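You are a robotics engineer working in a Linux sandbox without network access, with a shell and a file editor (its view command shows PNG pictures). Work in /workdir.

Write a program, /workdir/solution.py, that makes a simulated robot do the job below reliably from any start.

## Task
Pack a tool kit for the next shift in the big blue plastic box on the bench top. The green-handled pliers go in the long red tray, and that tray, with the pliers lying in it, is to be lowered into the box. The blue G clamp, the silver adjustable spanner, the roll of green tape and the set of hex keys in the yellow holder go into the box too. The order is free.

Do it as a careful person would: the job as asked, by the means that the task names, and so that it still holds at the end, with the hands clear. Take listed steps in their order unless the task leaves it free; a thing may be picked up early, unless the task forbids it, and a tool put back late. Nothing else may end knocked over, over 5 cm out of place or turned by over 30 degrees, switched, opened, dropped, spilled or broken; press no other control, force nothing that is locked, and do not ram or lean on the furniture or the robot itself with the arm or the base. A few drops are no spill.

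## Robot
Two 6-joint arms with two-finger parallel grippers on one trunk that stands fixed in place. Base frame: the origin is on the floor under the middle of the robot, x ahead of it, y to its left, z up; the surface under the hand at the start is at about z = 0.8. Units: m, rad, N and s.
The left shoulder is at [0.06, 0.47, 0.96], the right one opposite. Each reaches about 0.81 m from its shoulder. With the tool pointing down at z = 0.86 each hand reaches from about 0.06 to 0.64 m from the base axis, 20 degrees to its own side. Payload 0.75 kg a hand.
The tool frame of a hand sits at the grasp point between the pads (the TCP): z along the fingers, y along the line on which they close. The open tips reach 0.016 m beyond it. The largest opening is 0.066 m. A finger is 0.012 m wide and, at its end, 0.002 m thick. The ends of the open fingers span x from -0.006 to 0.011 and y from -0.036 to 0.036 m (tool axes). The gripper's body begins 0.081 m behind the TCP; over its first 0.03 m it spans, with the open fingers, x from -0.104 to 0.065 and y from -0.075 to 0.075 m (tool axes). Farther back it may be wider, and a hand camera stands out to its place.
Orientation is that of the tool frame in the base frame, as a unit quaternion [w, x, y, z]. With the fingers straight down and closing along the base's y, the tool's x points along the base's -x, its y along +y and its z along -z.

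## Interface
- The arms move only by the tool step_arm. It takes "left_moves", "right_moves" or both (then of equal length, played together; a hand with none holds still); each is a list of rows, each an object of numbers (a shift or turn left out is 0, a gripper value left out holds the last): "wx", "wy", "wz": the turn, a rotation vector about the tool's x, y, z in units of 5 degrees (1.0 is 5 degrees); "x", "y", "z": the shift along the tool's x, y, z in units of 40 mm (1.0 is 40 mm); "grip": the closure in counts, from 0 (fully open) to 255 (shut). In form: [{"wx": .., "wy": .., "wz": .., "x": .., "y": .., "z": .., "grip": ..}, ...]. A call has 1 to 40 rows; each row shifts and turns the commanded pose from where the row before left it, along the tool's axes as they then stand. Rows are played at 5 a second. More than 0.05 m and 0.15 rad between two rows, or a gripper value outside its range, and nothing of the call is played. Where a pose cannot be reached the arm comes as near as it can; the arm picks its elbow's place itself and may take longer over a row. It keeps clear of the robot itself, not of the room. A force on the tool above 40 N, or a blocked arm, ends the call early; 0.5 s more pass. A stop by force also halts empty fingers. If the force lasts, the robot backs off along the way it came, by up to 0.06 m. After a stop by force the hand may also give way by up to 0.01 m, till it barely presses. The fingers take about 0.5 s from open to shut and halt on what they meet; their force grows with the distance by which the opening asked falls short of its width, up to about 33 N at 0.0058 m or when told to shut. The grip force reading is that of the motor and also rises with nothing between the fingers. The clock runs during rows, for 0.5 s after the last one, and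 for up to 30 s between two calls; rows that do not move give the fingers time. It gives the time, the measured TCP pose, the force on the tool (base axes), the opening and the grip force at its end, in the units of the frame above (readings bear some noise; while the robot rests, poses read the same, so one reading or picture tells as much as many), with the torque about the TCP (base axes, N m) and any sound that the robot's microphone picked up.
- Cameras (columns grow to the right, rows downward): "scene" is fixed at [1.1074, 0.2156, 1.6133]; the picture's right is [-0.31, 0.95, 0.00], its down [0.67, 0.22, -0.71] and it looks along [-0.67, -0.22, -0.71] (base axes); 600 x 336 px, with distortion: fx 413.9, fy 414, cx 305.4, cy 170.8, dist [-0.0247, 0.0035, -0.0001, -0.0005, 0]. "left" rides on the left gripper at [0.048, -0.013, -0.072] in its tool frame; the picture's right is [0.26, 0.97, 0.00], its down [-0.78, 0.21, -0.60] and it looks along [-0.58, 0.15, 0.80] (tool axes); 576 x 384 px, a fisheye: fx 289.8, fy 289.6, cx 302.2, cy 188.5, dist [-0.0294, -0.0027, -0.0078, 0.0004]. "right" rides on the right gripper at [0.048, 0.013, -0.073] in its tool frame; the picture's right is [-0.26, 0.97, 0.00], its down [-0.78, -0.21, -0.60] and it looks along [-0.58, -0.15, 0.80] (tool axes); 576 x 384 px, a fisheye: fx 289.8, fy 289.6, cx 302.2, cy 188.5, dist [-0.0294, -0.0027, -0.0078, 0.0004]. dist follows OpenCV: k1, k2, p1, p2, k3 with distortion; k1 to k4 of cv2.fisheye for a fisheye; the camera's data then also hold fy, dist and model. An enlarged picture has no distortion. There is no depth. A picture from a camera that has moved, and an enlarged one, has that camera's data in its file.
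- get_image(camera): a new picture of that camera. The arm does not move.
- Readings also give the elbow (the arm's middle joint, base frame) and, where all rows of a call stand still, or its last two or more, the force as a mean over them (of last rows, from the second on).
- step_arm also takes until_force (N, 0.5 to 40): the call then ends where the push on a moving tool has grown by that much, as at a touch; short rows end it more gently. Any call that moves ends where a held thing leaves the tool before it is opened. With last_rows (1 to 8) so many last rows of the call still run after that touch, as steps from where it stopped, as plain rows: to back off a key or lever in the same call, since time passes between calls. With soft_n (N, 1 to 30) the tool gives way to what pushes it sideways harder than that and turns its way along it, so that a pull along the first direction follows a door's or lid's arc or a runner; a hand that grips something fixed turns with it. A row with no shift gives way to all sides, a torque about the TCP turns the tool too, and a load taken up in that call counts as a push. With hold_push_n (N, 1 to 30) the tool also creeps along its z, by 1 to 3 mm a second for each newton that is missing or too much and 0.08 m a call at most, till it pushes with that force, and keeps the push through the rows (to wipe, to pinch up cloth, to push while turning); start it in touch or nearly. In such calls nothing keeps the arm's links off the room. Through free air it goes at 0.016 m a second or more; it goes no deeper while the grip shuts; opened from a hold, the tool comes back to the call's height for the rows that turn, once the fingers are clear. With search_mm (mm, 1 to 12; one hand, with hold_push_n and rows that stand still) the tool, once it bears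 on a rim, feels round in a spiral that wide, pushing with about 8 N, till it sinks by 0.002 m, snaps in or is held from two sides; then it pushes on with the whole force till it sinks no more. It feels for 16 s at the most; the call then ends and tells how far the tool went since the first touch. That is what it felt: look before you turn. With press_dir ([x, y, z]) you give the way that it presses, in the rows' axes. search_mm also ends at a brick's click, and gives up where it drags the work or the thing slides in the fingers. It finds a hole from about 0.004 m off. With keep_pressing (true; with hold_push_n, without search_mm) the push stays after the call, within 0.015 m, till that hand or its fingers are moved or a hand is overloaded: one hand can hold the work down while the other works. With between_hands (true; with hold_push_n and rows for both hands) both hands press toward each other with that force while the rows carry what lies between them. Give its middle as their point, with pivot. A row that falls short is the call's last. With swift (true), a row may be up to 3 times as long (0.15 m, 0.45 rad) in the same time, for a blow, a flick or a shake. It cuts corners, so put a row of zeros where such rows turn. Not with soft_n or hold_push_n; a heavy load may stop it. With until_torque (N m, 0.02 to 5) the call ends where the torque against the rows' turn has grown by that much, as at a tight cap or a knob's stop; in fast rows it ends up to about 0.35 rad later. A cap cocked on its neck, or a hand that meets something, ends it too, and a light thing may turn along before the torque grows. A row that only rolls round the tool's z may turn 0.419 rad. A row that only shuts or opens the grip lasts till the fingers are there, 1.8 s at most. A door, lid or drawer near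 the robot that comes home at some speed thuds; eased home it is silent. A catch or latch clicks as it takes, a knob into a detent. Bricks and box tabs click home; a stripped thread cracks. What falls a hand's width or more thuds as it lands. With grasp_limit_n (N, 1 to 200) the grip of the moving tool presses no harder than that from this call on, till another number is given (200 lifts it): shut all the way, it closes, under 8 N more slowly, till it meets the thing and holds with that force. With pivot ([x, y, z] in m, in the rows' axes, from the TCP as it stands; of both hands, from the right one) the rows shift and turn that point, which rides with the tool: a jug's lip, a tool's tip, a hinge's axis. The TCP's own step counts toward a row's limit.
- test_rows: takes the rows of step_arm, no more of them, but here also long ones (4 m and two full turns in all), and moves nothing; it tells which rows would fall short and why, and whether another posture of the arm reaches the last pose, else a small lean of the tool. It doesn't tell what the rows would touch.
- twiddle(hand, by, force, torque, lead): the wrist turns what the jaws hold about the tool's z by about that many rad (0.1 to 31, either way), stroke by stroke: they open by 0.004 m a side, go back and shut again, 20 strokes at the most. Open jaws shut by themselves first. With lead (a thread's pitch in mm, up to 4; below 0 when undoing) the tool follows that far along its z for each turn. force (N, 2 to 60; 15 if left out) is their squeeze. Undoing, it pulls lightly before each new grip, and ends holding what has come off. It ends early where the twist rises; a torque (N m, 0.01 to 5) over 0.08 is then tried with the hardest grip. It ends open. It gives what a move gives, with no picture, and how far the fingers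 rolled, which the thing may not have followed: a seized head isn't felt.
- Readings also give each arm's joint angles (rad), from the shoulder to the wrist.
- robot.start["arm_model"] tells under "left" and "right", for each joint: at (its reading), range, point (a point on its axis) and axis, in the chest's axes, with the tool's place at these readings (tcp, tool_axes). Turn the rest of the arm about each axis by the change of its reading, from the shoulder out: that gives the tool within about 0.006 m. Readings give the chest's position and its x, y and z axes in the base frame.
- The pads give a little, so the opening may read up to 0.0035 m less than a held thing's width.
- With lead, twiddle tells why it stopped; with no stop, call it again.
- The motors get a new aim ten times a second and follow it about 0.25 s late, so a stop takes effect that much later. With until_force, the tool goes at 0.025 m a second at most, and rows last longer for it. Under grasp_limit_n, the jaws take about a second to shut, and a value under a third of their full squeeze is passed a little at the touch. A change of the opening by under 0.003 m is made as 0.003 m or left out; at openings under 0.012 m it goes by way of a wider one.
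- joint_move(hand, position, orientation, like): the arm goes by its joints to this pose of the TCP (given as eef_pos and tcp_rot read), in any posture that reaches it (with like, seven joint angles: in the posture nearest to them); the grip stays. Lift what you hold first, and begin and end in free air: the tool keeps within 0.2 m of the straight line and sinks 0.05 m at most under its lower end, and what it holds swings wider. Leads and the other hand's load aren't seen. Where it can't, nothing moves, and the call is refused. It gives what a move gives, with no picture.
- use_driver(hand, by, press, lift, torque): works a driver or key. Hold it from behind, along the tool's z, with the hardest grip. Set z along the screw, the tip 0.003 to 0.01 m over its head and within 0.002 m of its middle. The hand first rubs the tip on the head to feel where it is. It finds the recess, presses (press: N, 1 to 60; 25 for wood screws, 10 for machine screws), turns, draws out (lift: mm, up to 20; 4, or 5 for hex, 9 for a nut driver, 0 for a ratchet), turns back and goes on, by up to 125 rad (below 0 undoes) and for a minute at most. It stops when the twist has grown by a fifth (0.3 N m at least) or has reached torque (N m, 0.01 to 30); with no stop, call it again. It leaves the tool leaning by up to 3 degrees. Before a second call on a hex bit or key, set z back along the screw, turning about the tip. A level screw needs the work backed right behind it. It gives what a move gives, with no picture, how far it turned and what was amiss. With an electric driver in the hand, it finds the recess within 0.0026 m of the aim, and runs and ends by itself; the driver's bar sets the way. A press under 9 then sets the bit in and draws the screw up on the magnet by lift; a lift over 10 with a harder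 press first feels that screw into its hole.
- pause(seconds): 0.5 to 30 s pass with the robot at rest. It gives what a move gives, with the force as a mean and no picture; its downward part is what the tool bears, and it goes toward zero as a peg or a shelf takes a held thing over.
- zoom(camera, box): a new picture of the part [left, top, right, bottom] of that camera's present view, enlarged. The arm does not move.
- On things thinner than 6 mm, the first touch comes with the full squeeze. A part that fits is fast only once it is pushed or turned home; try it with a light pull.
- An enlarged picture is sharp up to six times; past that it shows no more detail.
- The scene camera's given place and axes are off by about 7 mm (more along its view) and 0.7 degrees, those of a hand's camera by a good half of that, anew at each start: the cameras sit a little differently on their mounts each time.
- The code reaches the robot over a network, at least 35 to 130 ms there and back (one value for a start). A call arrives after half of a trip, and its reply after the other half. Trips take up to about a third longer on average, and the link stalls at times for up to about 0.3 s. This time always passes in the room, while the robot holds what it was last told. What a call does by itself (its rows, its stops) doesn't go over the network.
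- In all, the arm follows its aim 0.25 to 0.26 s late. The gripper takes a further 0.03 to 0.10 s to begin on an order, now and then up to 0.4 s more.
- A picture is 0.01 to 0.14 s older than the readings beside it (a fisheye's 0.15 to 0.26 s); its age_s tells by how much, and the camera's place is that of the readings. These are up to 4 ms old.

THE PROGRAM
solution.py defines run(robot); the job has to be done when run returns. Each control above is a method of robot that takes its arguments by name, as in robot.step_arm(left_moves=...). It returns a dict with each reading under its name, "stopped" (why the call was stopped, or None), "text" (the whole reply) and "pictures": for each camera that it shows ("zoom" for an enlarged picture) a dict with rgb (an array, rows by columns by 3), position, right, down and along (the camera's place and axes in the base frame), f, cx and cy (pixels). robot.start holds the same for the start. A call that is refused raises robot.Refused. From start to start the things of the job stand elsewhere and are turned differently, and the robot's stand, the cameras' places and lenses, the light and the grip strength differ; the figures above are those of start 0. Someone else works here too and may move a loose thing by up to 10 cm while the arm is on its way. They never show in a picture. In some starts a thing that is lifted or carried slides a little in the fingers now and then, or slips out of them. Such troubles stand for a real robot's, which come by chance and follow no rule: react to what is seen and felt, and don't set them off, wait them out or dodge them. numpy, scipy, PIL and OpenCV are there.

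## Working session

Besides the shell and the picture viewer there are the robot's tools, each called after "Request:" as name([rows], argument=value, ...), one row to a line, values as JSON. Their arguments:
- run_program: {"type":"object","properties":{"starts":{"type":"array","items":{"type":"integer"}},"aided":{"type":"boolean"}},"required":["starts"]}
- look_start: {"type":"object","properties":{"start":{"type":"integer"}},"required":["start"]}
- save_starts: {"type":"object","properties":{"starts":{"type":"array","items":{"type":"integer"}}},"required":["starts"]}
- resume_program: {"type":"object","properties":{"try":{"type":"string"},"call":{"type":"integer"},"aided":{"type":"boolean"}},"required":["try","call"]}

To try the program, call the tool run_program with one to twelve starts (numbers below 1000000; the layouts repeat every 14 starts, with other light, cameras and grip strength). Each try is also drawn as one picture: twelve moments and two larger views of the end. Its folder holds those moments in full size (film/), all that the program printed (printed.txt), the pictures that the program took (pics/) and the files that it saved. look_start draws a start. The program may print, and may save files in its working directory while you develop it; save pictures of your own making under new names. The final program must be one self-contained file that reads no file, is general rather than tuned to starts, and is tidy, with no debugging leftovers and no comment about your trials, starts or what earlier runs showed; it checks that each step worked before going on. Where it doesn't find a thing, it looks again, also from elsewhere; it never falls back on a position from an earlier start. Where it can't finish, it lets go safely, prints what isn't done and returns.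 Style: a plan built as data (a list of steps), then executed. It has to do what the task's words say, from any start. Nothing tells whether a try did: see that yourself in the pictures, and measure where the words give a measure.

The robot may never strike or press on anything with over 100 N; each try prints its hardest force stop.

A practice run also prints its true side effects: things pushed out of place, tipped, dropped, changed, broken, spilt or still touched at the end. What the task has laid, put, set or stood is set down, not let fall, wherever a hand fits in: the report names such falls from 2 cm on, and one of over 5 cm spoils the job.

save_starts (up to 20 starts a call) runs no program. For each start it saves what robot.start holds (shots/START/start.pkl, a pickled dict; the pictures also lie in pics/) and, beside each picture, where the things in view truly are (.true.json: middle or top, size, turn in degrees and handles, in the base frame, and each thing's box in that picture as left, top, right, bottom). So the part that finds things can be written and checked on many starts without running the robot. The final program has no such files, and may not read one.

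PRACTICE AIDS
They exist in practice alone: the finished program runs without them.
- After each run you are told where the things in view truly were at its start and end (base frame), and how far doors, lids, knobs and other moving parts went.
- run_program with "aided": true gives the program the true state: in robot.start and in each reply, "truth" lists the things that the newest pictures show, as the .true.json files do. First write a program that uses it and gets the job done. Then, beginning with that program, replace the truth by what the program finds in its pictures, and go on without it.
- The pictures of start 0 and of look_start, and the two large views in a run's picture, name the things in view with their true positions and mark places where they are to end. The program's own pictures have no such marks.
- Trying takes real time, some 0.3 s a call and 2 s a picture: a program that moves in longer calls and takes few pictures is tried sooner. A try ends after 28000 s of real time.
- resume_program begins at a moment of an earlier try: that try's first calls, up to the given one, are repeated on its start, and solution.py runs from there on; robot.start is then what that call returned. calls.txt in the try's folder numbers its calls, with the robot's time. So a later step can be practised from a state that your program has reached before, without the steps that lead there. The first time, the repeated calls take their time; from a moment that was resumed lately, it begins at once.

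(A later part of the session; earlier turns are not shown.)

```bash
cd /workdir/runs/008_start0; grep -v "track\|seek\|^ *File\|^  " log.txt | sed -e "s/  */ /g; s/the force on the tool passed.*one/LIMIT/; s/stopped in //; s/ (.* hand)://" | awk '/PICK pliers/{p=1} p' | cut -c1-150 | head -190
```

```text
[ 48.1] PICK pliers left cost 0.00 hand (26.0 0.0 19.5 | 0.0 0.0 yaw 180.0) armerr [2. 0.2 1.2] [-1.8 2.8 0.8]
[ 49.7] #16 l2 F [14 -5 4] w 59.9 grip 23
[ 52.1] #17 l9 F [-12 1 -3] w 59.9 -> (357.5 406.8 990.0 | -0.0 0.1 yaw -56.7) miss [-0.7 -1.9 -0.2] 0.5
[ 54.6] #20 l3 F [0 0 5] w 59.9 -> (356.7 406.1 986.3 | 0.0 -0.3 yaw -57.4) miss [1.1 0.6 0. ] 0.2
[ 60.7] #21 l7g F [3 0 8] w 59.9 -> (356.8 407.5 859.5 | 0.0 0.2 yaw -56.8) miss [-0.5 0.2 0.2] 0.4
[ 63.3] #24 l3 F [1 1 7] w 59.9 -> (356.0 408.8 847.5 | 0.1 0.3 yaw -56.7) miss [ 0.3 0.8 -0.6] 0.5
[ 64.4] #25 l3 F [ 3 -1 8] w 59.9 -> (356.3 409.7 842.9 | 0.3 0.4 yaw -56.3) miss [-0.3 -0.1 -0.2] 0.3
[ 66.2] #26 l3g F [ 3 -2 8] w 59.9 -> (356.0 408.8 822.5 | 0.1 0.3 yaw -56.7) miss [-0.8 -0.7 -1.4] 0.4
[ 67.4] #27 l3 F [-13 3 1] w 59.9 -> (356.0 408.8 819.5 | 0.1 0.3 yaw -56.7) miss [-0.5 -0.8 -1.2] 0.4
[ 68.6] #28 l3 F [12 -3 -5] w 59.9 -> (356.0 408.8 819.5 | 0.1 0.3 yaw -56.7) miss [-0.3 -0.3 -1. ] 0.4
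[ 70.3] #29 l2 F [12 -4 0] w 33.7 grip 255
[ 72.5] #30 l8 F [ -1 -1 -14] w 33.7 -> (355.5 408.6 858.6 | -0.1 0.4 yaw -56.6) miss [-1.4 1.7 -3.8] 1.0
[ 73.5] v16 held 0.91/0.69 in hand (25.9 0.3 -17.8 | -1.1 -1.3 yaw -179.2) world (368.7 389.0 837.0 | -0.2 -2.2 yaw 124.5)
[ 73.5] LAY ['(12.0 -0.0 3.0 | 0.0 0.0 yaw 180.0)']
[ 76.5] #33 l11 F [ 1 1 -12] w 33.7 -> (354.5 410.3 990.0 | -0.9 0.9 yaw -56.3) miss [-2.6 0.7 -1. ] 0.2
[ 80.3] #34 l16 F [-22 13 -8] w 33.3 -> (522.4 211.6 990.0 | -0.2 0.0 yaw 4.9) miss [ 2.4 0.5 -3.7] 1.0
[ 81.4] v17 held 0.79/0.69 in hand (29.6 0.1 -16.1 | -1.9 -5.6 yaw -178.8) world (554.2 214.9 970.3 | -2.7 -5.9 yaw -173.8)
[ 83.1] #37 l3 F [ 31 -18 6] w 33.3 -> (518.0 211.7 990.0 | -0.2 0.0 yaw 4.5) miss [-0.2 -0.1 -1. ] 0.3
[ 84.3] #38 l3 F [ 29 -17 4] w 33.3 -> (517.8 211.6 985.0 | -0.4 -0.2 yaw 4.4) miss [ 0.5 -0.3 1.2] 0.2
[ 90.7] #39 l7g F [-7 4 0] w 33.3 -> (518.0 211.7 871.5 | -0.2 0.0 yaw 4.5) miss [-1. 0.8 1.8] 0.4
[ 91.8] v18 held 0.92/0.69 in hand (27.0 0.4 -18.7 | -1.9 -4.6 yaw -179.2) world (543.8 215.0 854.4 | -1.4 -4.6 yaw -174.9)
[ 93.3] #42 l3 F [-24 12 -4] w 33.3 -> (520.6 212.4 874.6 | -0.2 0.0 yaw 4.6) miss [ 0.2 0.1 -0.3] 0.3
[ 94.4] #43 l3 F [-2 0 3] w 33.3 -> (520.7 212.5 870.4 | -0.2 0.2 yaw 4.4) miss [ 0.5 0.7 -2.6] 0.6
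[ 96.2] #44 l3g F [0 1 3] w 33.3 -> (520.6 212.4 854.6 | -0.2 0.0 yaw 4.6) miss [-0.4 1.3 -1.6] 0.4
[ 97.3] v19 held 0.92/0.68 in hand (26.7 0.7 -19.6 | -2.6 -5.1 yaw -179.3) world (546.4 216.5 832.9 | -2.5 -5.5 yaw -174.6)
[ 98.9] #47 l3 F [-7 5 -9] w 33.3 -> (520.3 212.1 855.3 | -0.2 0.0 yaw 4.7) miss [-0. -0.7 -1.6] 0.1
[ 100.0] #48 l3 F [ 25 -16 -4] w 33.3 -> (520.3 212.1 855.3 | -0.2 0.0 yaw 4.7) miss [-0. -0.7 -2.1] 0.4
[ 101.2] #49 l3 F [ 8 -5 -8] w 33.3 -> (520.3 212.1 855.3 | -0.2 0.0 yaw 4.7) miss [ 0.2 -0.7 -1.3] 0.1
[ 102.4] #50 l3 F [ 6 -4 -7] w 33.3 -> (520.3 212.1 855.3 | -0.2 0.0 yaw 4.7) miss [ 0.9 -0.8 1.4] 0.2
[ 103.6] #51 l3 F [ 5 -3 4] w 33.3 -> (521.2 211.4 852.8 | -0.3 -0.1 yaw 4.6) miss [1.9 0.2 2. ] 0.6
[ 105.9] #52 l4g F [ 6 -2 5] w 33.3 -> (520.3 212.1 821.3 | -0.2 0.0 yaw 4.7) miss [ 2.8 -0.7 5.2] 0.7
[ 107.0] v20 held 0.90/0.68 in hand (26.3 0.8 -19.5 | -2.8 -5.0 yaw -179.5) world (549.2 214.4 806.8 | -2.5 -4.3 yaw -174.7)
[ 108.8] #55 l2 F [ 0 -1 0] w 38.5 grip 107
[ 110.9] #56 l8 F [-2 1 -9] w 38.5 -> (523.1 211.8 865.9 | -0.3 -0.6 yaw 4.8) miss [-1.9 0.3 -2.5] 0.5
[ 113.7] #57 l11 F [-27 16 -10] w 38.5 -> (521.2 212.1 990.0 | -0.2 -0.3 yaw 5.1) miss [-0.1 -0.8 0.8] 0.5
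[ 114.9] #58 l2 F [-27 14 -10] w 65.9 grip 0
[ 114.9] INSPECT pliers cpu 39
[ 116.9] #59 l7 F [ 24 -13 7] w 65.9 -> (496.7 241.9 1000.0 | 0.0 0.0 yaw -27.6) miss [ 0.2 -1.3 0.8] 0.5
[ 118.0] INSPECT tray cpu 39
[ 119.4] PICK tray left cost 1.73 hand (-19.9 31.0 24.7 | 0.0 -18.0 yaw 0.0) armerr [ 2.1 -0.4 1.5] [-1.3 1.3 -0.9]
[ 124.4] #64 l2 F [14 -8 2] w 12.9 grip 205
[ 126.6] #65 l8 F [ 18 -10 1] w 12.9 -> (514.1 241.8 990.0 | -0.0 -18.2 yaw 5.8) miss [-0.9 0.8 0.3] 0.3
[ 129.2] #68 l3 F [-2 1 2] w 12.9 -> (512.1 242.7 986.8 | -1.1 -18.0 yaw 5.6) miss [0.5 0.7 4.1] 0.3
[ 135.4] #69 l7g F [ 3 -2 6] w 12.9 -> (513.6 242.0 864.9 | -0.0 -18.2 yaw 5.6) miss [ 1.7 -1.1 -3.9] 0.3
[ 138.0] #72 l3 F [ 5 -2 7] w 12.9 -> (513.3 242.7 852.9 | -0.0 -18.2 yaw 5.9) miss [ 0.5 -0.2 2.8] 0.3
[ 139.2] #73 l3 F [2 0 6] w 12.9 -> (513.3 242.7 852.9 | -0.0 -18.2 yaw 5.9) miss [ 0.2 0.6 -0. ] 0.3
[ 140.4] #74 l3 F [ 3 -2 6] w 12.9 -> (513.5 243.3 848.9 | 0.2 -18.4 yaw 5.9) miss [-0.1 0. -0.1] 0.2
[ 142.2] #75 l3g F [ 4 -2 6] w 12.9 -> (513.3 242.7 827.9 | -0.0 -18.2 yaw 5.9) miss [-2.3 -0.2 1.2] 0.1
[ 143.3] #76 l3 F [-15 9 3] w 12.9 -> (513.3 242.7 824.9 | -0.0 -18.2 yaw 5.9) miss [-0.9 -0.8 -1.9] 0.3
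[ 144.5] #77 l3 F [ 15 -10 -5] w 12.9 -> (513.3 242.7 824.9 | -0.0 -18.2 yaw 5.9) miss [ 0.5 -0.2 -1.3] 0.1
[ 145.7] #78 l2 F [ 16 -11 1] w 1.9 grip 255
[ 147.9] #79 l8 F [ -2 1 -13] w 1.9 -> (514.0 242.7 863.5 | -0.3 -18.2 yaw 5.9) miss [-2.6 2.4 -8. ] 1.3
[ 149.0] v25 held 1.00/0.22 in hand (10.8 -31.1 -28.2 | 0.2 18.0 yaw -0.3) world (533.8 215.9 832.1 | 0.8 0.6 yaw 5.6)
[ 149.0] LAY ['(0.0 120.0 5.0 | 0.0 0.0 yaw 180.0)']
[ 151.9] #82 l11 F [ 0 1 -13] w 1.9 -> (511.9 244.7 990.0 | 0.5 -17.4 yaw 5.8) miss [-1.2 0.6 -0.5] 0.1
[ 157.1] #83 l23 F [-17 26 -11] w 1.9 -> (349.0 -30.0 990.0 | -0.2 -17.9 yaw -89.7) miss [ 3.6 -0.2 -1.8] 1.7
[ 158.2] v26 held 1.00/0.22 in hand (10.8 -31.0 -28.2 | 0.2 18.0 yaw -0.3) world (322.2 -49.1 963.9 | 1.3 1.3 yaw -89.8)
[ 159.8] #86 l3 F [ 19 -30 5] w 1.9 -> (349.0 -30.0 990.0 | -0.2 -17.9 yaw -89.8) miss [-0.9 0.3 -2.1] 0.7
[ 160.9] #87 l3 F [ 18 -29 3] w 1.9 -> (348.1 -29.7 983.9 | 0.1 -17.9 yaw -90.4) miss [0.1 0.2 0.7] 0.2
[ 167.7] #88 l8g F [ 3 -3 4] w 1.9 -> (349.0 -30.0 863.4 | -0.2 -17.9 yaw -89.8) miss [ 1.6 -0.6 1.2] 0.6
[ 168.8] v27 held 1.00/0.22 in hand (10.8 -31.1 -28.2 | 0.2 18.1 yaw -0.4) world (319.3 -49.6 840.4 | 0.3 -0.3 yaw -90.1)
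[ 170.3] #91 l3 F [ 3 -3 4] w 1.9 -> (350.3 -30.4 859.8 | 0.0 -18.4 yaw -89.8) miss [-0.3 -0.2 1.3] 0.2
[ 172.6] #92 l4g F [0 1 3] w 1.9 -> (349.1 -30.0 829.4 | -0.2 -17.9 yaw -89.7) miss [-1.2 -1.2 0.2] 0.4
[ 173.6] v28 held 1.00/0.22 in hand (10.8 -31.0 -28.3 | 0.2 18.2 yaw -0.3) world (316.6 -50.2 805.8 | -0.1 0.3 yaw -90.2)
[ 175.4] #95 l2 F [-2 3 -1] w 14.1 grip 201
[ 177.6] #96 l8 F [ 3 -5 -7] w 14.1 -> (348.0 -31.2 869.2 | -0.4 -17.9 yaw -89.9) miss [-2.4 -0.4 4.2] 0.4
[ 180.2] #97 l10 F [ -6 6 -10] w 14.1 -> (345.6 -31.6 990.0 | -0.6 -18.2 yaw -89.6) miss [-0.5 -0.4 -2.8] 0.3
[ 181.5] #98 l2 F [ 0 -2 -5] w 65.9 grip 0
[ 181.5] INSPECT tray cpu 44
[ 185.5] #99 l17 F [11 -5 4] w 65.9 -> (280.2 399.8 1070.0 | 0.0 0.0 yaw 0.0) miss [-0.3 1.6 -2.4] 1.8
[ 188.7] #100 r13 F [ -8 -16 -6] w 65.9 -> (285.3 -101.5 1000.0 | 0.0 0.0 yaw 58.6) miss [ 4.1 -1.7 -6.6] 1.3
[ 189.8] INSPECT hex keys cpu 45
[ 193.3] #103 r13 F [11 4 4] w 65.9 -> (280.0 -400.2 1070.0 | 0.0 0.0 yaw 0.0) miss [-0.7 2.7 0.9] 0.9
[ 196.3] #104 l12 F [-25 6 -9] w 65.9 -> (540.4 348.7 1000.0 | 0.0 0.0 yaw -14.2) miss [ 2.4 0.1 -2.7] 0.8
[ 197.3] v30 adopt hex keys (598.5 330.1 800.0 | -0.0 0.0 yaw 140.4) err [-2.5 -1.9 0. ] yaw -0.6
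[ 197.3] PICK hex keys left cost 0.67 hand (3.8 -0.0 22.8 | 0.0 -32.0 yaw 180.0) armerr [1.1 0.2 1.2] [-2.2 1.5 -0.1]
[ 201.0] #107 l2 F [-18 4 -5] w 65.9 grip 0
[ 203.4] #108 l9 F [22 -5 2] w 65.9 -> (595.5 332.5 990.0 | 0.0 -32.0 yaw -39.6) miss [-0.1 2.6 -0.2] 0.3
[ 206.0] #111 l3 F [-20 3 -4] w 65.9 -> (596.6 337.1 990.0 | 0.0 -32.0 yaw -36.7) miss [-1.3 -2.4 -0.9] 0.1
[ 207.2] #112 l3 F [ 5 -1 7] w 65.9 -> (595.3 334.7 985.1 | -0.0 -32.0 yaw -36.8) miss [0.9 0.1 1.9] 0.3
[ 213.1] #113 l7g F [6 0 7] w 65.9 -> (596.6 337.1 862.8 | 0.0 -32.0 yaw -36.7) miss [ 3.3 2.6 -1.1] 0.3
[ 215.7] #116 l3 F [ 6 -1 6] w 65.9 -> (598.0 335.6 850.8 | 0.0 -32.0 yaw -35.8) miss [-0.2 1.4 -1.3] 0.3
[ 216.8] #117 l3 F [19 -1 -6] w 65.9 -> (598.0 335.6 850.8 | 0.0 -32.0 yaw -35.8) miss [-1. -0.3 -1.6] 0.5
[ 218.0] #118 l3 F [20 -2 -5] w 65.9 -> (598.0 335.6 850.8 | 0.0 -32.0 yaw -35.8) miss [-0.1 0.2 0.4] 0.4
[ 219.2] #119 l3 F [ 6 -1 5] w 65.9 -> (597.9 335.9 847.2 | 0.2 -32.2 yaw -35.5) miss [-1.8 0.1 0.4] 0.4
[ 220.6] TEXT ["row 1 the force on the tool changed by as much as was asked; the commanded pose now lies on the row's line, as far along as the tool g
[ 220.6] #120 l3g F [12 -1 -4] w 65.9 STOP row 1 guard -> (598.0 335.6 825.8 | 0.0 -32.0 yaw -35.8) miss [-3.5 1. 4.4] 0.8
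[ 221.8] #121 l3 F [-14 1 2] w 65.9 -> (598.0 335.6 822.8 | 0.0 -32.0 yaw -35.8) miss [-0.6 -0.8 10.6] 0.4
[ 223.0] #122 l3 F [-17 2 4] w 65.9 -> (598.0 335.6 822.8 | 0.0 -32.0 yaw -35.8) miss [ 1.2 -0.8 4.6] 0.5
[ 224.2] #123 l3 F [-5 0 6] w 65.9 -> (598.0 335.6 822.8 | 0.0 -32.0 yaw -35.8) miss [ 1.1 -0.5 0.1] 0.2
[ 225.3] #124 l2 F [-14 2 4] w 35.5 grip 255
[ 227.5] #125 l8 F [ -1 -1 -12] w 35.5 -> (599.2 335.8 862.6 | 0.0 -32.0 yaw -35.7) miss [-1.6 1.5 -6.6] 0.5
[ 228.6] v33 held 0.79/0.66 in hand (-9.8 -0.0 -20.0 | -0.1 -31.7 yaw 180.0) world (599.7 335.8 834.5 | 0.2 0.1 yaw 144.1)
[ 228.6] LAY ['(12.0 12.0 5.0 | 0.0 0.0 yaw 75.0)']
[ 231.5] #128 l11 F [ -1 0 -12] w 35.5 -> (598.0 337.2 990.0 | -0.3 -31.8 yaw -35.8) miss [-0.3 0.4 0.8] 0.4
[ 236.7] #129 l23 F [-14 29 -9] w 35.5 -> (423.7 -36.4 990.0 | 0.2 -32.0 yaw -15.0) miss [-3.2 1.5 -6.7] 2.0
[ 237.8] v34 held 0.80/0.66 in hand (-10.0 0.1 -20.0 | -0.2 -31.9 yaw 180.0) world (423.0 -34.8 961.2 | -2.3 0.7 yaw 164.8)
[ 239.7] #132 l3 F [-16 28 -9] w 35.5 -> (423.8 -36.5 990.0 | 0.2 -32.0 yaw -15.1) miss [ 0.9 -0.1 -0. ] 0.2
[ 240.8] #133 l3 F [-7 11 -2] w 35.5 -> (424.7 -36.5 986.0 | 0.2 -32.1 yaw -15.3) miss [ 0.8 -0.5 0.6] 0.6
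[ 242.0] TEXT ["row 1 the force on the tool changed by as much as was asked; the commanded pose now lies on the row's line, as far along as the tool g
[ 242.0] #134 l7g F [-14 24 -9] w 35.5 STOP row 1 guard -> (423.8 -36.5 862.6 | 0.2 -32.0 yaw -15.1) miss [ 0.6 0.1 121.1] 0.3
[ 242.0] TROUBLE something is in the way into the box
[ 247.2] #135 l23 F [-22 1 -7] w 35.5 -> (599.4 334.5 990.0 | 0.0 -32.0 yaw -35.9) miss [-1.3 0.9 -1. ] 1.7
[ 248.4] #136 l3 F [ 5 -1 6] w 35.5 -> (598.1 335.5 985.0 | -1.7 -32.4 yaw -35.6) miss [ 1.8 -0.4 3.3] 0.5
[ 256.0] #137 l8g F [1 1 5] w 35.5 -> (599.4 334.5 822.3 | 0.0 -32.0 yaw -35.9) miss [2.2 1.9 0.4] 0.3
[ 257.8] #138 l2 F [5 1 0] w 41.4 grip 95
[ 260.0] #139 l8 F [ -2 0 -10] w 41.4 -> (601.7 336.8 862.5 | 0.2 -31.9 yaw -36.4) miss [-2.6 -2.2 -1.6] 1.0
[ 262.8] #140 l11 F [-2 1 -8] w 41.4 -> (599.1 334.6 990.0 | -0.6 -32.2 yaw -35.5) miss [-0.9 0. 0.1] 0.2
[ 263.9] #141 l2 F [-1 0 -9] w 65.9 grip 0
[ 264.9] #142 r2 F [-1 0 0] w 65.9 grip 0
[ 265.9] #143 r2 F [0 0 0] w 65.9 grip 0
[ 265.9] INSPECT tape cpu 49
[ 269.3] #144 l14 F [12 -3 6] w 65.9 -> (280.2 399.8 1070.0 | 0.0 0.0 yaw 0.0) miss [-0.6 -0.4 1.3] 1.2
[ 272.4] #145 r13 F [-26 -5 -7] w 65.9 -> (566.9 -343.5 1000.0 | 0.0 0.0 yaw 14.0) miss [ 3.1 0.6 -9.7] 1.5
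[ 273.5] PICK tape right cost 0.71 hand (7.6 -23.3 22.5 | -0.0 -38.0 yaw 30.0) armerr [-0.8 1. 2.2] [1.7 1.1 1.2]
[ 276.4] #148 r2 F [-25 -6 -7] w 38.1 grip 108
[ 279.0] #149 r10 F [1 0 6] w 38.1 -> (669.2 -342.6 990.0 | -0.0 -38.0 yaw 31.2) miss [-0.4 0.1 -1. ] 0.1
[ 281.5] #152 r3 F [-8 0 1] w 38.1 -> (668.8 -342.7 984.5 | 0.1 -38.0 yaw 31.0) miss [ 1. -0.4 0.7] 0.2
[ 287.5] #153 r7g F [-1 -2 5] w 38.1 -> (669.2 -342.6 862.6 | -0.0 -38.0 yaw 31.2) miss [ 0.2 -0.6 -1.8] 0.3
[ 290.1] #156 r3 F [4 0 6] w 38.1 -> (668.1 -345.5 850.7 | -0.0 -38.0 yaw 28.5) miss [-0. 1.5 1.6] 0.1
[ 291.3] #157 r3 F [5 1 5] w 38.1 -> (668.1 -345.5 850.7 | -0.0 -38.0 yaw 28.5) miss [-1.2 1.5 -0.5] 0.3
[ 292.4] #158 r3 F [-7 0 3] w 38.1 -> (668.1 -345.5 850.7 | -0.0 -38.0 yaw 28.5) miss [-0.9 -0.7 -0.6] 0.1
[ 293.6] #159 r3 F [3 1 6] w 38.1 -> (667.2 -346.2 846.0 | 0.0 -37.9 yaw 28.5) miss [-1.3 -0.5 0.6] 0.4
[ 295.2] TEXT ["row 2 the force on the tool changed by as much as was asked; the commanded pose now lies on the row's line, as far along as the tool g
[ 295.2] #160 r3g F [-2 0 -3] w 38.1 STOP row 2 guard -> (668.1 -345.5 825.7 | -0.0 -38.0 yaw 28.5) miss [-1.9 -3.5 -0.2] 0.9
[ 296.4] #161 r3 F [-13 -2 3] w 38.1 -> (668.1 -345.5 822.7 | -0.0 -38.0 yaw 28.5) miss [-0. -0. 5.7] 0.6
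[ 297.5] #162 r3 F [-14 -2 5] w 38.1 -> (668.1 -345.5 822.7 | -0.0 -38.0 yaw 28.5) miss [2. 0.4 6.5] 0.6
[ 298.7] #163 r3 F [ 3 -1 6] w 38.1 -> (668.1 -345.5 822.7 | -0.0 -38.0 yaw 28.5) miss [1.6 0.2 1.8] 0.6
[ 299.9] #164 r3 F [-1 0 6] w 37.7 -> (668.1 -345.5 822.7 | -0.0 -38.0 yaw 28.5) miss [0.5 0.5 0.3] 0.2
[ 301.1] #165 r2 F [-7 0 5] w 16.3 grip 255
[ 303.2] #166 r8 F [ -2 0 -10] w 15.9 -> (667.6 -344.5 862.2 | 0.1 -37.8 yaw 28.7) miss [-0.9 -0.4 -1.4] 0.2
[ 304.3] v38 held 1.00/0.40 in hand (-12.7 22.0 -18.5 | -16.6 30.4 yaw -27.3) world (657.8 -324.8 839.1 | 1.0 -3.2 yaw 0.9)
[ 304.3] LAY ['(72.0 -84.0 5.0 | 0.0 0.0 yaw -75.0)']
[ 307.2] #169 r11 F [ 0 0 -9] w 15.9 -> (667.1 -344.8 990.0 | 0.2 -37.9 yaw 28.4) miss [ 0.4 -0.3 -1.2] 0.1
[ 312.0] #170 r21 F [-22 -23 -6] w 15.9 -> (536.3 6.1 990.0 | 0.2 -37.9 yaw 42.5) miss [-0.9 0.2 -4.8] 1.6
[ 313.1] v39 held 1.00/0.40 in hand (-12.6 21.9 -18.8 | -16.7 29.7 yaw -27.2) world (522.0 23.2 962.3 | -0.7 -4.0 yaw 15.2)
[ 314.8] #173 r3 F [18 19 0] w 15.9 -> (536.2 5.9 990.0 | 0.2 -37.9 yaw 42.5) miss [-0.2 1. -3.4] 0.4
[ 315.9] #174 r3 F [24 24 4] w 15.9 -> (536.0 6.9 982.6 | -0.0 -37.7 yaw 42.8) miss [ 0.2 -0.3 1.4] 0.0
[ 318.7] TEXT ["row 2 the force on the tool changed by as much as was asked; the commanded pose now lies on the row's line, as far along as the tool g
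[ 318.7] #175 r8g F [-9 -9 -5] w 15.5 STOP row 2 guard -> (536.2 5.9 862.5 | 0.2 -37.9 yaw 42.5) miss [-1.7 -0.8 96.1] 0.7
[ 318.7] TROUBLE something is in the way into the box
[ 319.7] #176 l2 F [ 1 -2 0] w 65.9 grip 0
[ 320.6] #177 l2 F [ 0 -1 0] w 65.9 grip 0
[ 322.2] #178 r5 F [ -1 1 -10] w 15.5 -> (534.9 5.0 990.0 | 0.4 -37.4 yaw 42.6) miss [-1. -2.1 7.9] 1.0
[ 327.0] #179 r21 F [-23 -2 -4] w 15.5 -> (670.0 -342.3 990.0 | 0.1 -37.8 yaw 26.1) miss [-1.7 1.1 -2.4] 1.3
[ 328.2] #180 r3 F [6 2 6] w 15.5 -> (668.3 -341.2 983.6 | 1.5 -37.9 yaw 25.4) miss [-0.3 -0.5 0. ] 0.3
[ 335.7] #181 r8g F [ 6 -1 6] w 15.2 -> (670.0 -342.3 822.2 | 0.1 -37.8 yaw 26.1) miss [ 4.1 -2.6 3.1] 0.5
[ 336.6] #182 r2 F [-7 -2 5] w 21.1 grip 173
[ 338.8] #183 r8 F [ 1 0 -10] w 21.1 -> (673.6 -346.1 863.6 | -0.1 -37.8 yaw 25.6) miss [ 0.2 1.2 -3.1] 0.6
[ 341.6] #184 r11 F [ 2 0 -8] w 21.1 -> (673.8 -344.9 990.0 | 0.4 -37.4 yaw 25.4) miss [-2.9 -0.4 2.3] 0.1
[ 342.8] #185 r2 F [10 1 -5] w 65.9 grip 0
[ 342.8] INSPECT clamp cpu 51
[ 346.0] #186 r13 F [14 4 2] w 65.9 -> (357.3 -352.8 1000.0 | 0.0 0.0 yaw 21.6) miss [-0.3 0.3 -1.6] 1.2
[ 347.0] PICK clamp right cost 0.50 hand (-0.9 -20.5 20.7 | 0.0 -18.0 yaw 0.0) armerr [-1.6 0.5 2.2] [-1.9 -0.1 -0.1]
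[ 349.4] #189 r2 F [11 2 -1] w 40.0 grip 100
[ 351.2] #190 r6 F [ 2 -1 7] w 40.0 -> (412.2 -351.6 990.0 | -0.4 -18.0 yaw 5.1) miss [-0.2 -0.3 3. ] 0.1
[ 353.7] #193 r3 F [1 0 7] w 40.0 -> (411.5 -351.0 989.4 | -0.7 -17.9 yaw 5.0) miss [-0.1 0. -0.3] 0.0
[ 359.8] #194 r7g F [2 0 6] w 40.0 -> (412.7 -351.2 860.8 | -0.5 -18.0 yaw 5.4) miss [ 1.2 -2. -1.3] 0.3
[ 362.4] #197 r3 F [3 0 8] w 40.0 -> (413.0 -351.4 848.9 | -0.6 -18.1 yaw 5.6) miss [ 0.4 -1.1 1.5] 0.3
[ 363.6] #198 r3 F [-11 -6 2] w 40.0 -> (413.0 -351.4 848.9 | -0.6 -18.1 yaw 5.6) miss [-0.3 0.5 -0.6] 0.1
[ 364.8] #199 r3 F [1 0 7] w 40.0 -> (412.7 -351.0 844.3 | -0.5 -18.0 yaw 5.5) miss [-0.1 -0.2 -1.4] 0.4
[ 366.6] #200 r3g F [2 1 7] w 40.0 -> (413.0 -351.4 823.9 | -0.6 -18.1 yaw 5.6) miss [-0. 0.4 0.2] 0.3
[ 367.8] #201 r3 F [2 2 7] w 40.0 -> (413.0 -351.4 820.9 | -0.6 -18.1 yaw 5.6) miss [ 1.1 0.7 -0.8] 0.4
[ 368.9] #202 r3 F [11 5 -3] w 40.3 -> (413.0 -351.4 820.9 | -0.6 -18.1 yaw 5.6) miss [-0.8 -1.1 -2.3] 0.6
[ 370.1] #203 r3 F [ 8 2 -10] w 40.0 -> (413.0 -351.4 820.9 | -0.6 -18.1 yaw 5.6) miss [-1. -0.5 -1.9] 0.2
[ 371.3] #204 r3 F [ 3 0 -11] w 40.0 -> (413.0 -351.4 820.9 | -0.6 -18.1 yaw 5.6) miss [-1.6 -0.4 -0.7] 0.4
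[ 372.5] #205 r2 F [ 6 2 -4] w 10.0 grip 255
[ 374.6] #206 r8 F [ 2 -2 -17] w 10.4 -> (411.7 -352.1 860.5 | -0.9 -18.0 yaw 6.0) miss [-2.7 -1.2 -4.9] 1.0
[ 375.7] v43 held 0.99/0.32 in hand (-6.7 11.1 -27.9 | -30.0 17.2 yaw 5.2) world (410.0 -342.6 827.3 | -32.4 -0.7 yaw 6.1)
[ 375.7] LAY ['(-12.0 -48.0 5.0 | 0.0 0.0 yaw -15.0)']
[ 378.7] #209 r11 F [ 2 0 -16] w 10.4 -> (409.3 -353.1 990.0 | -1.3 -17.0 yaw 5.9) miss [-1.9 -1.9 -2. ] 0.2
[ 382.9] #210 r18 F [-26 -22 -14] w 10.4 -> (502.9 -67.9 990.0 | -0.3 -18.0 yaw 74.8) miss [ 3.9 -0.6 -4.7] 1.4
[ 384.0] v44 held 0.81/0.34 in hand (-12.4 6.4 -30.2 | -40.0 29.3 yaw 11.4) world (500.2 -69.8 952.9 | -43.9 11.0 yaw 78.9)
[ 385.8] TEXT ['stops so far: 1, the hardest at 40 N', 'row 3 LIMIT']
[ 385.8] #213 r3 F [-21 -16 -11] w 10.4 STOP row 3 LIMIT -> (502.9 -66.5 990.0 | -0.3 -18.0 yaw 70.9) miss [ 2.2 -2.8 -21.6] 2.4
[ 385.8] TROUBLE the right arm was stopped: row 3 LIMIT
[ 386.7] #214 l2 F [ 0 -1 0] w 65.9 grip 0
[ 386.7] TEXT ['stops so far: 1, the hardest at 40 N']
[ 387.7] #215 l2 F [0 0 0] w 65.9 grip 0
[ 387.7] TEXT ['stops so far: 1, the hardest at 40 N']
[ 389.1] TEXT ['stops so far: 1, the hardest at 40 N']
[ 389.1] #216 r4 F [-27 -22 -14] w 10.4 -> (505.2 -69.2 990.0 | 0.5 -15.9 yaw 71.9) miss [-0.8 -0.2 3.6] 0.5
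[ 390.1] TEXT ['stops so far: 2, the hardest at 40 N', 'row 3 LIMIT']
[ 390.1] #217 r18 F [-17 -13 -9] w 10.4 STOP row 3 LIMIT -> (413.1 -348.6 990.0 | -0.9 -18.0 yaw 1.6) miss [ 89.7 268. -32.4] 67.8
[ 390.1] TROUBLE the right arm was stopped: row 3 LIMIT
[ 390.1] Traceback (most recent call last):
main.Trouble: the right arm was stopped: row 3 LIMIT

During handling of the above exception, another exception occurred:
```

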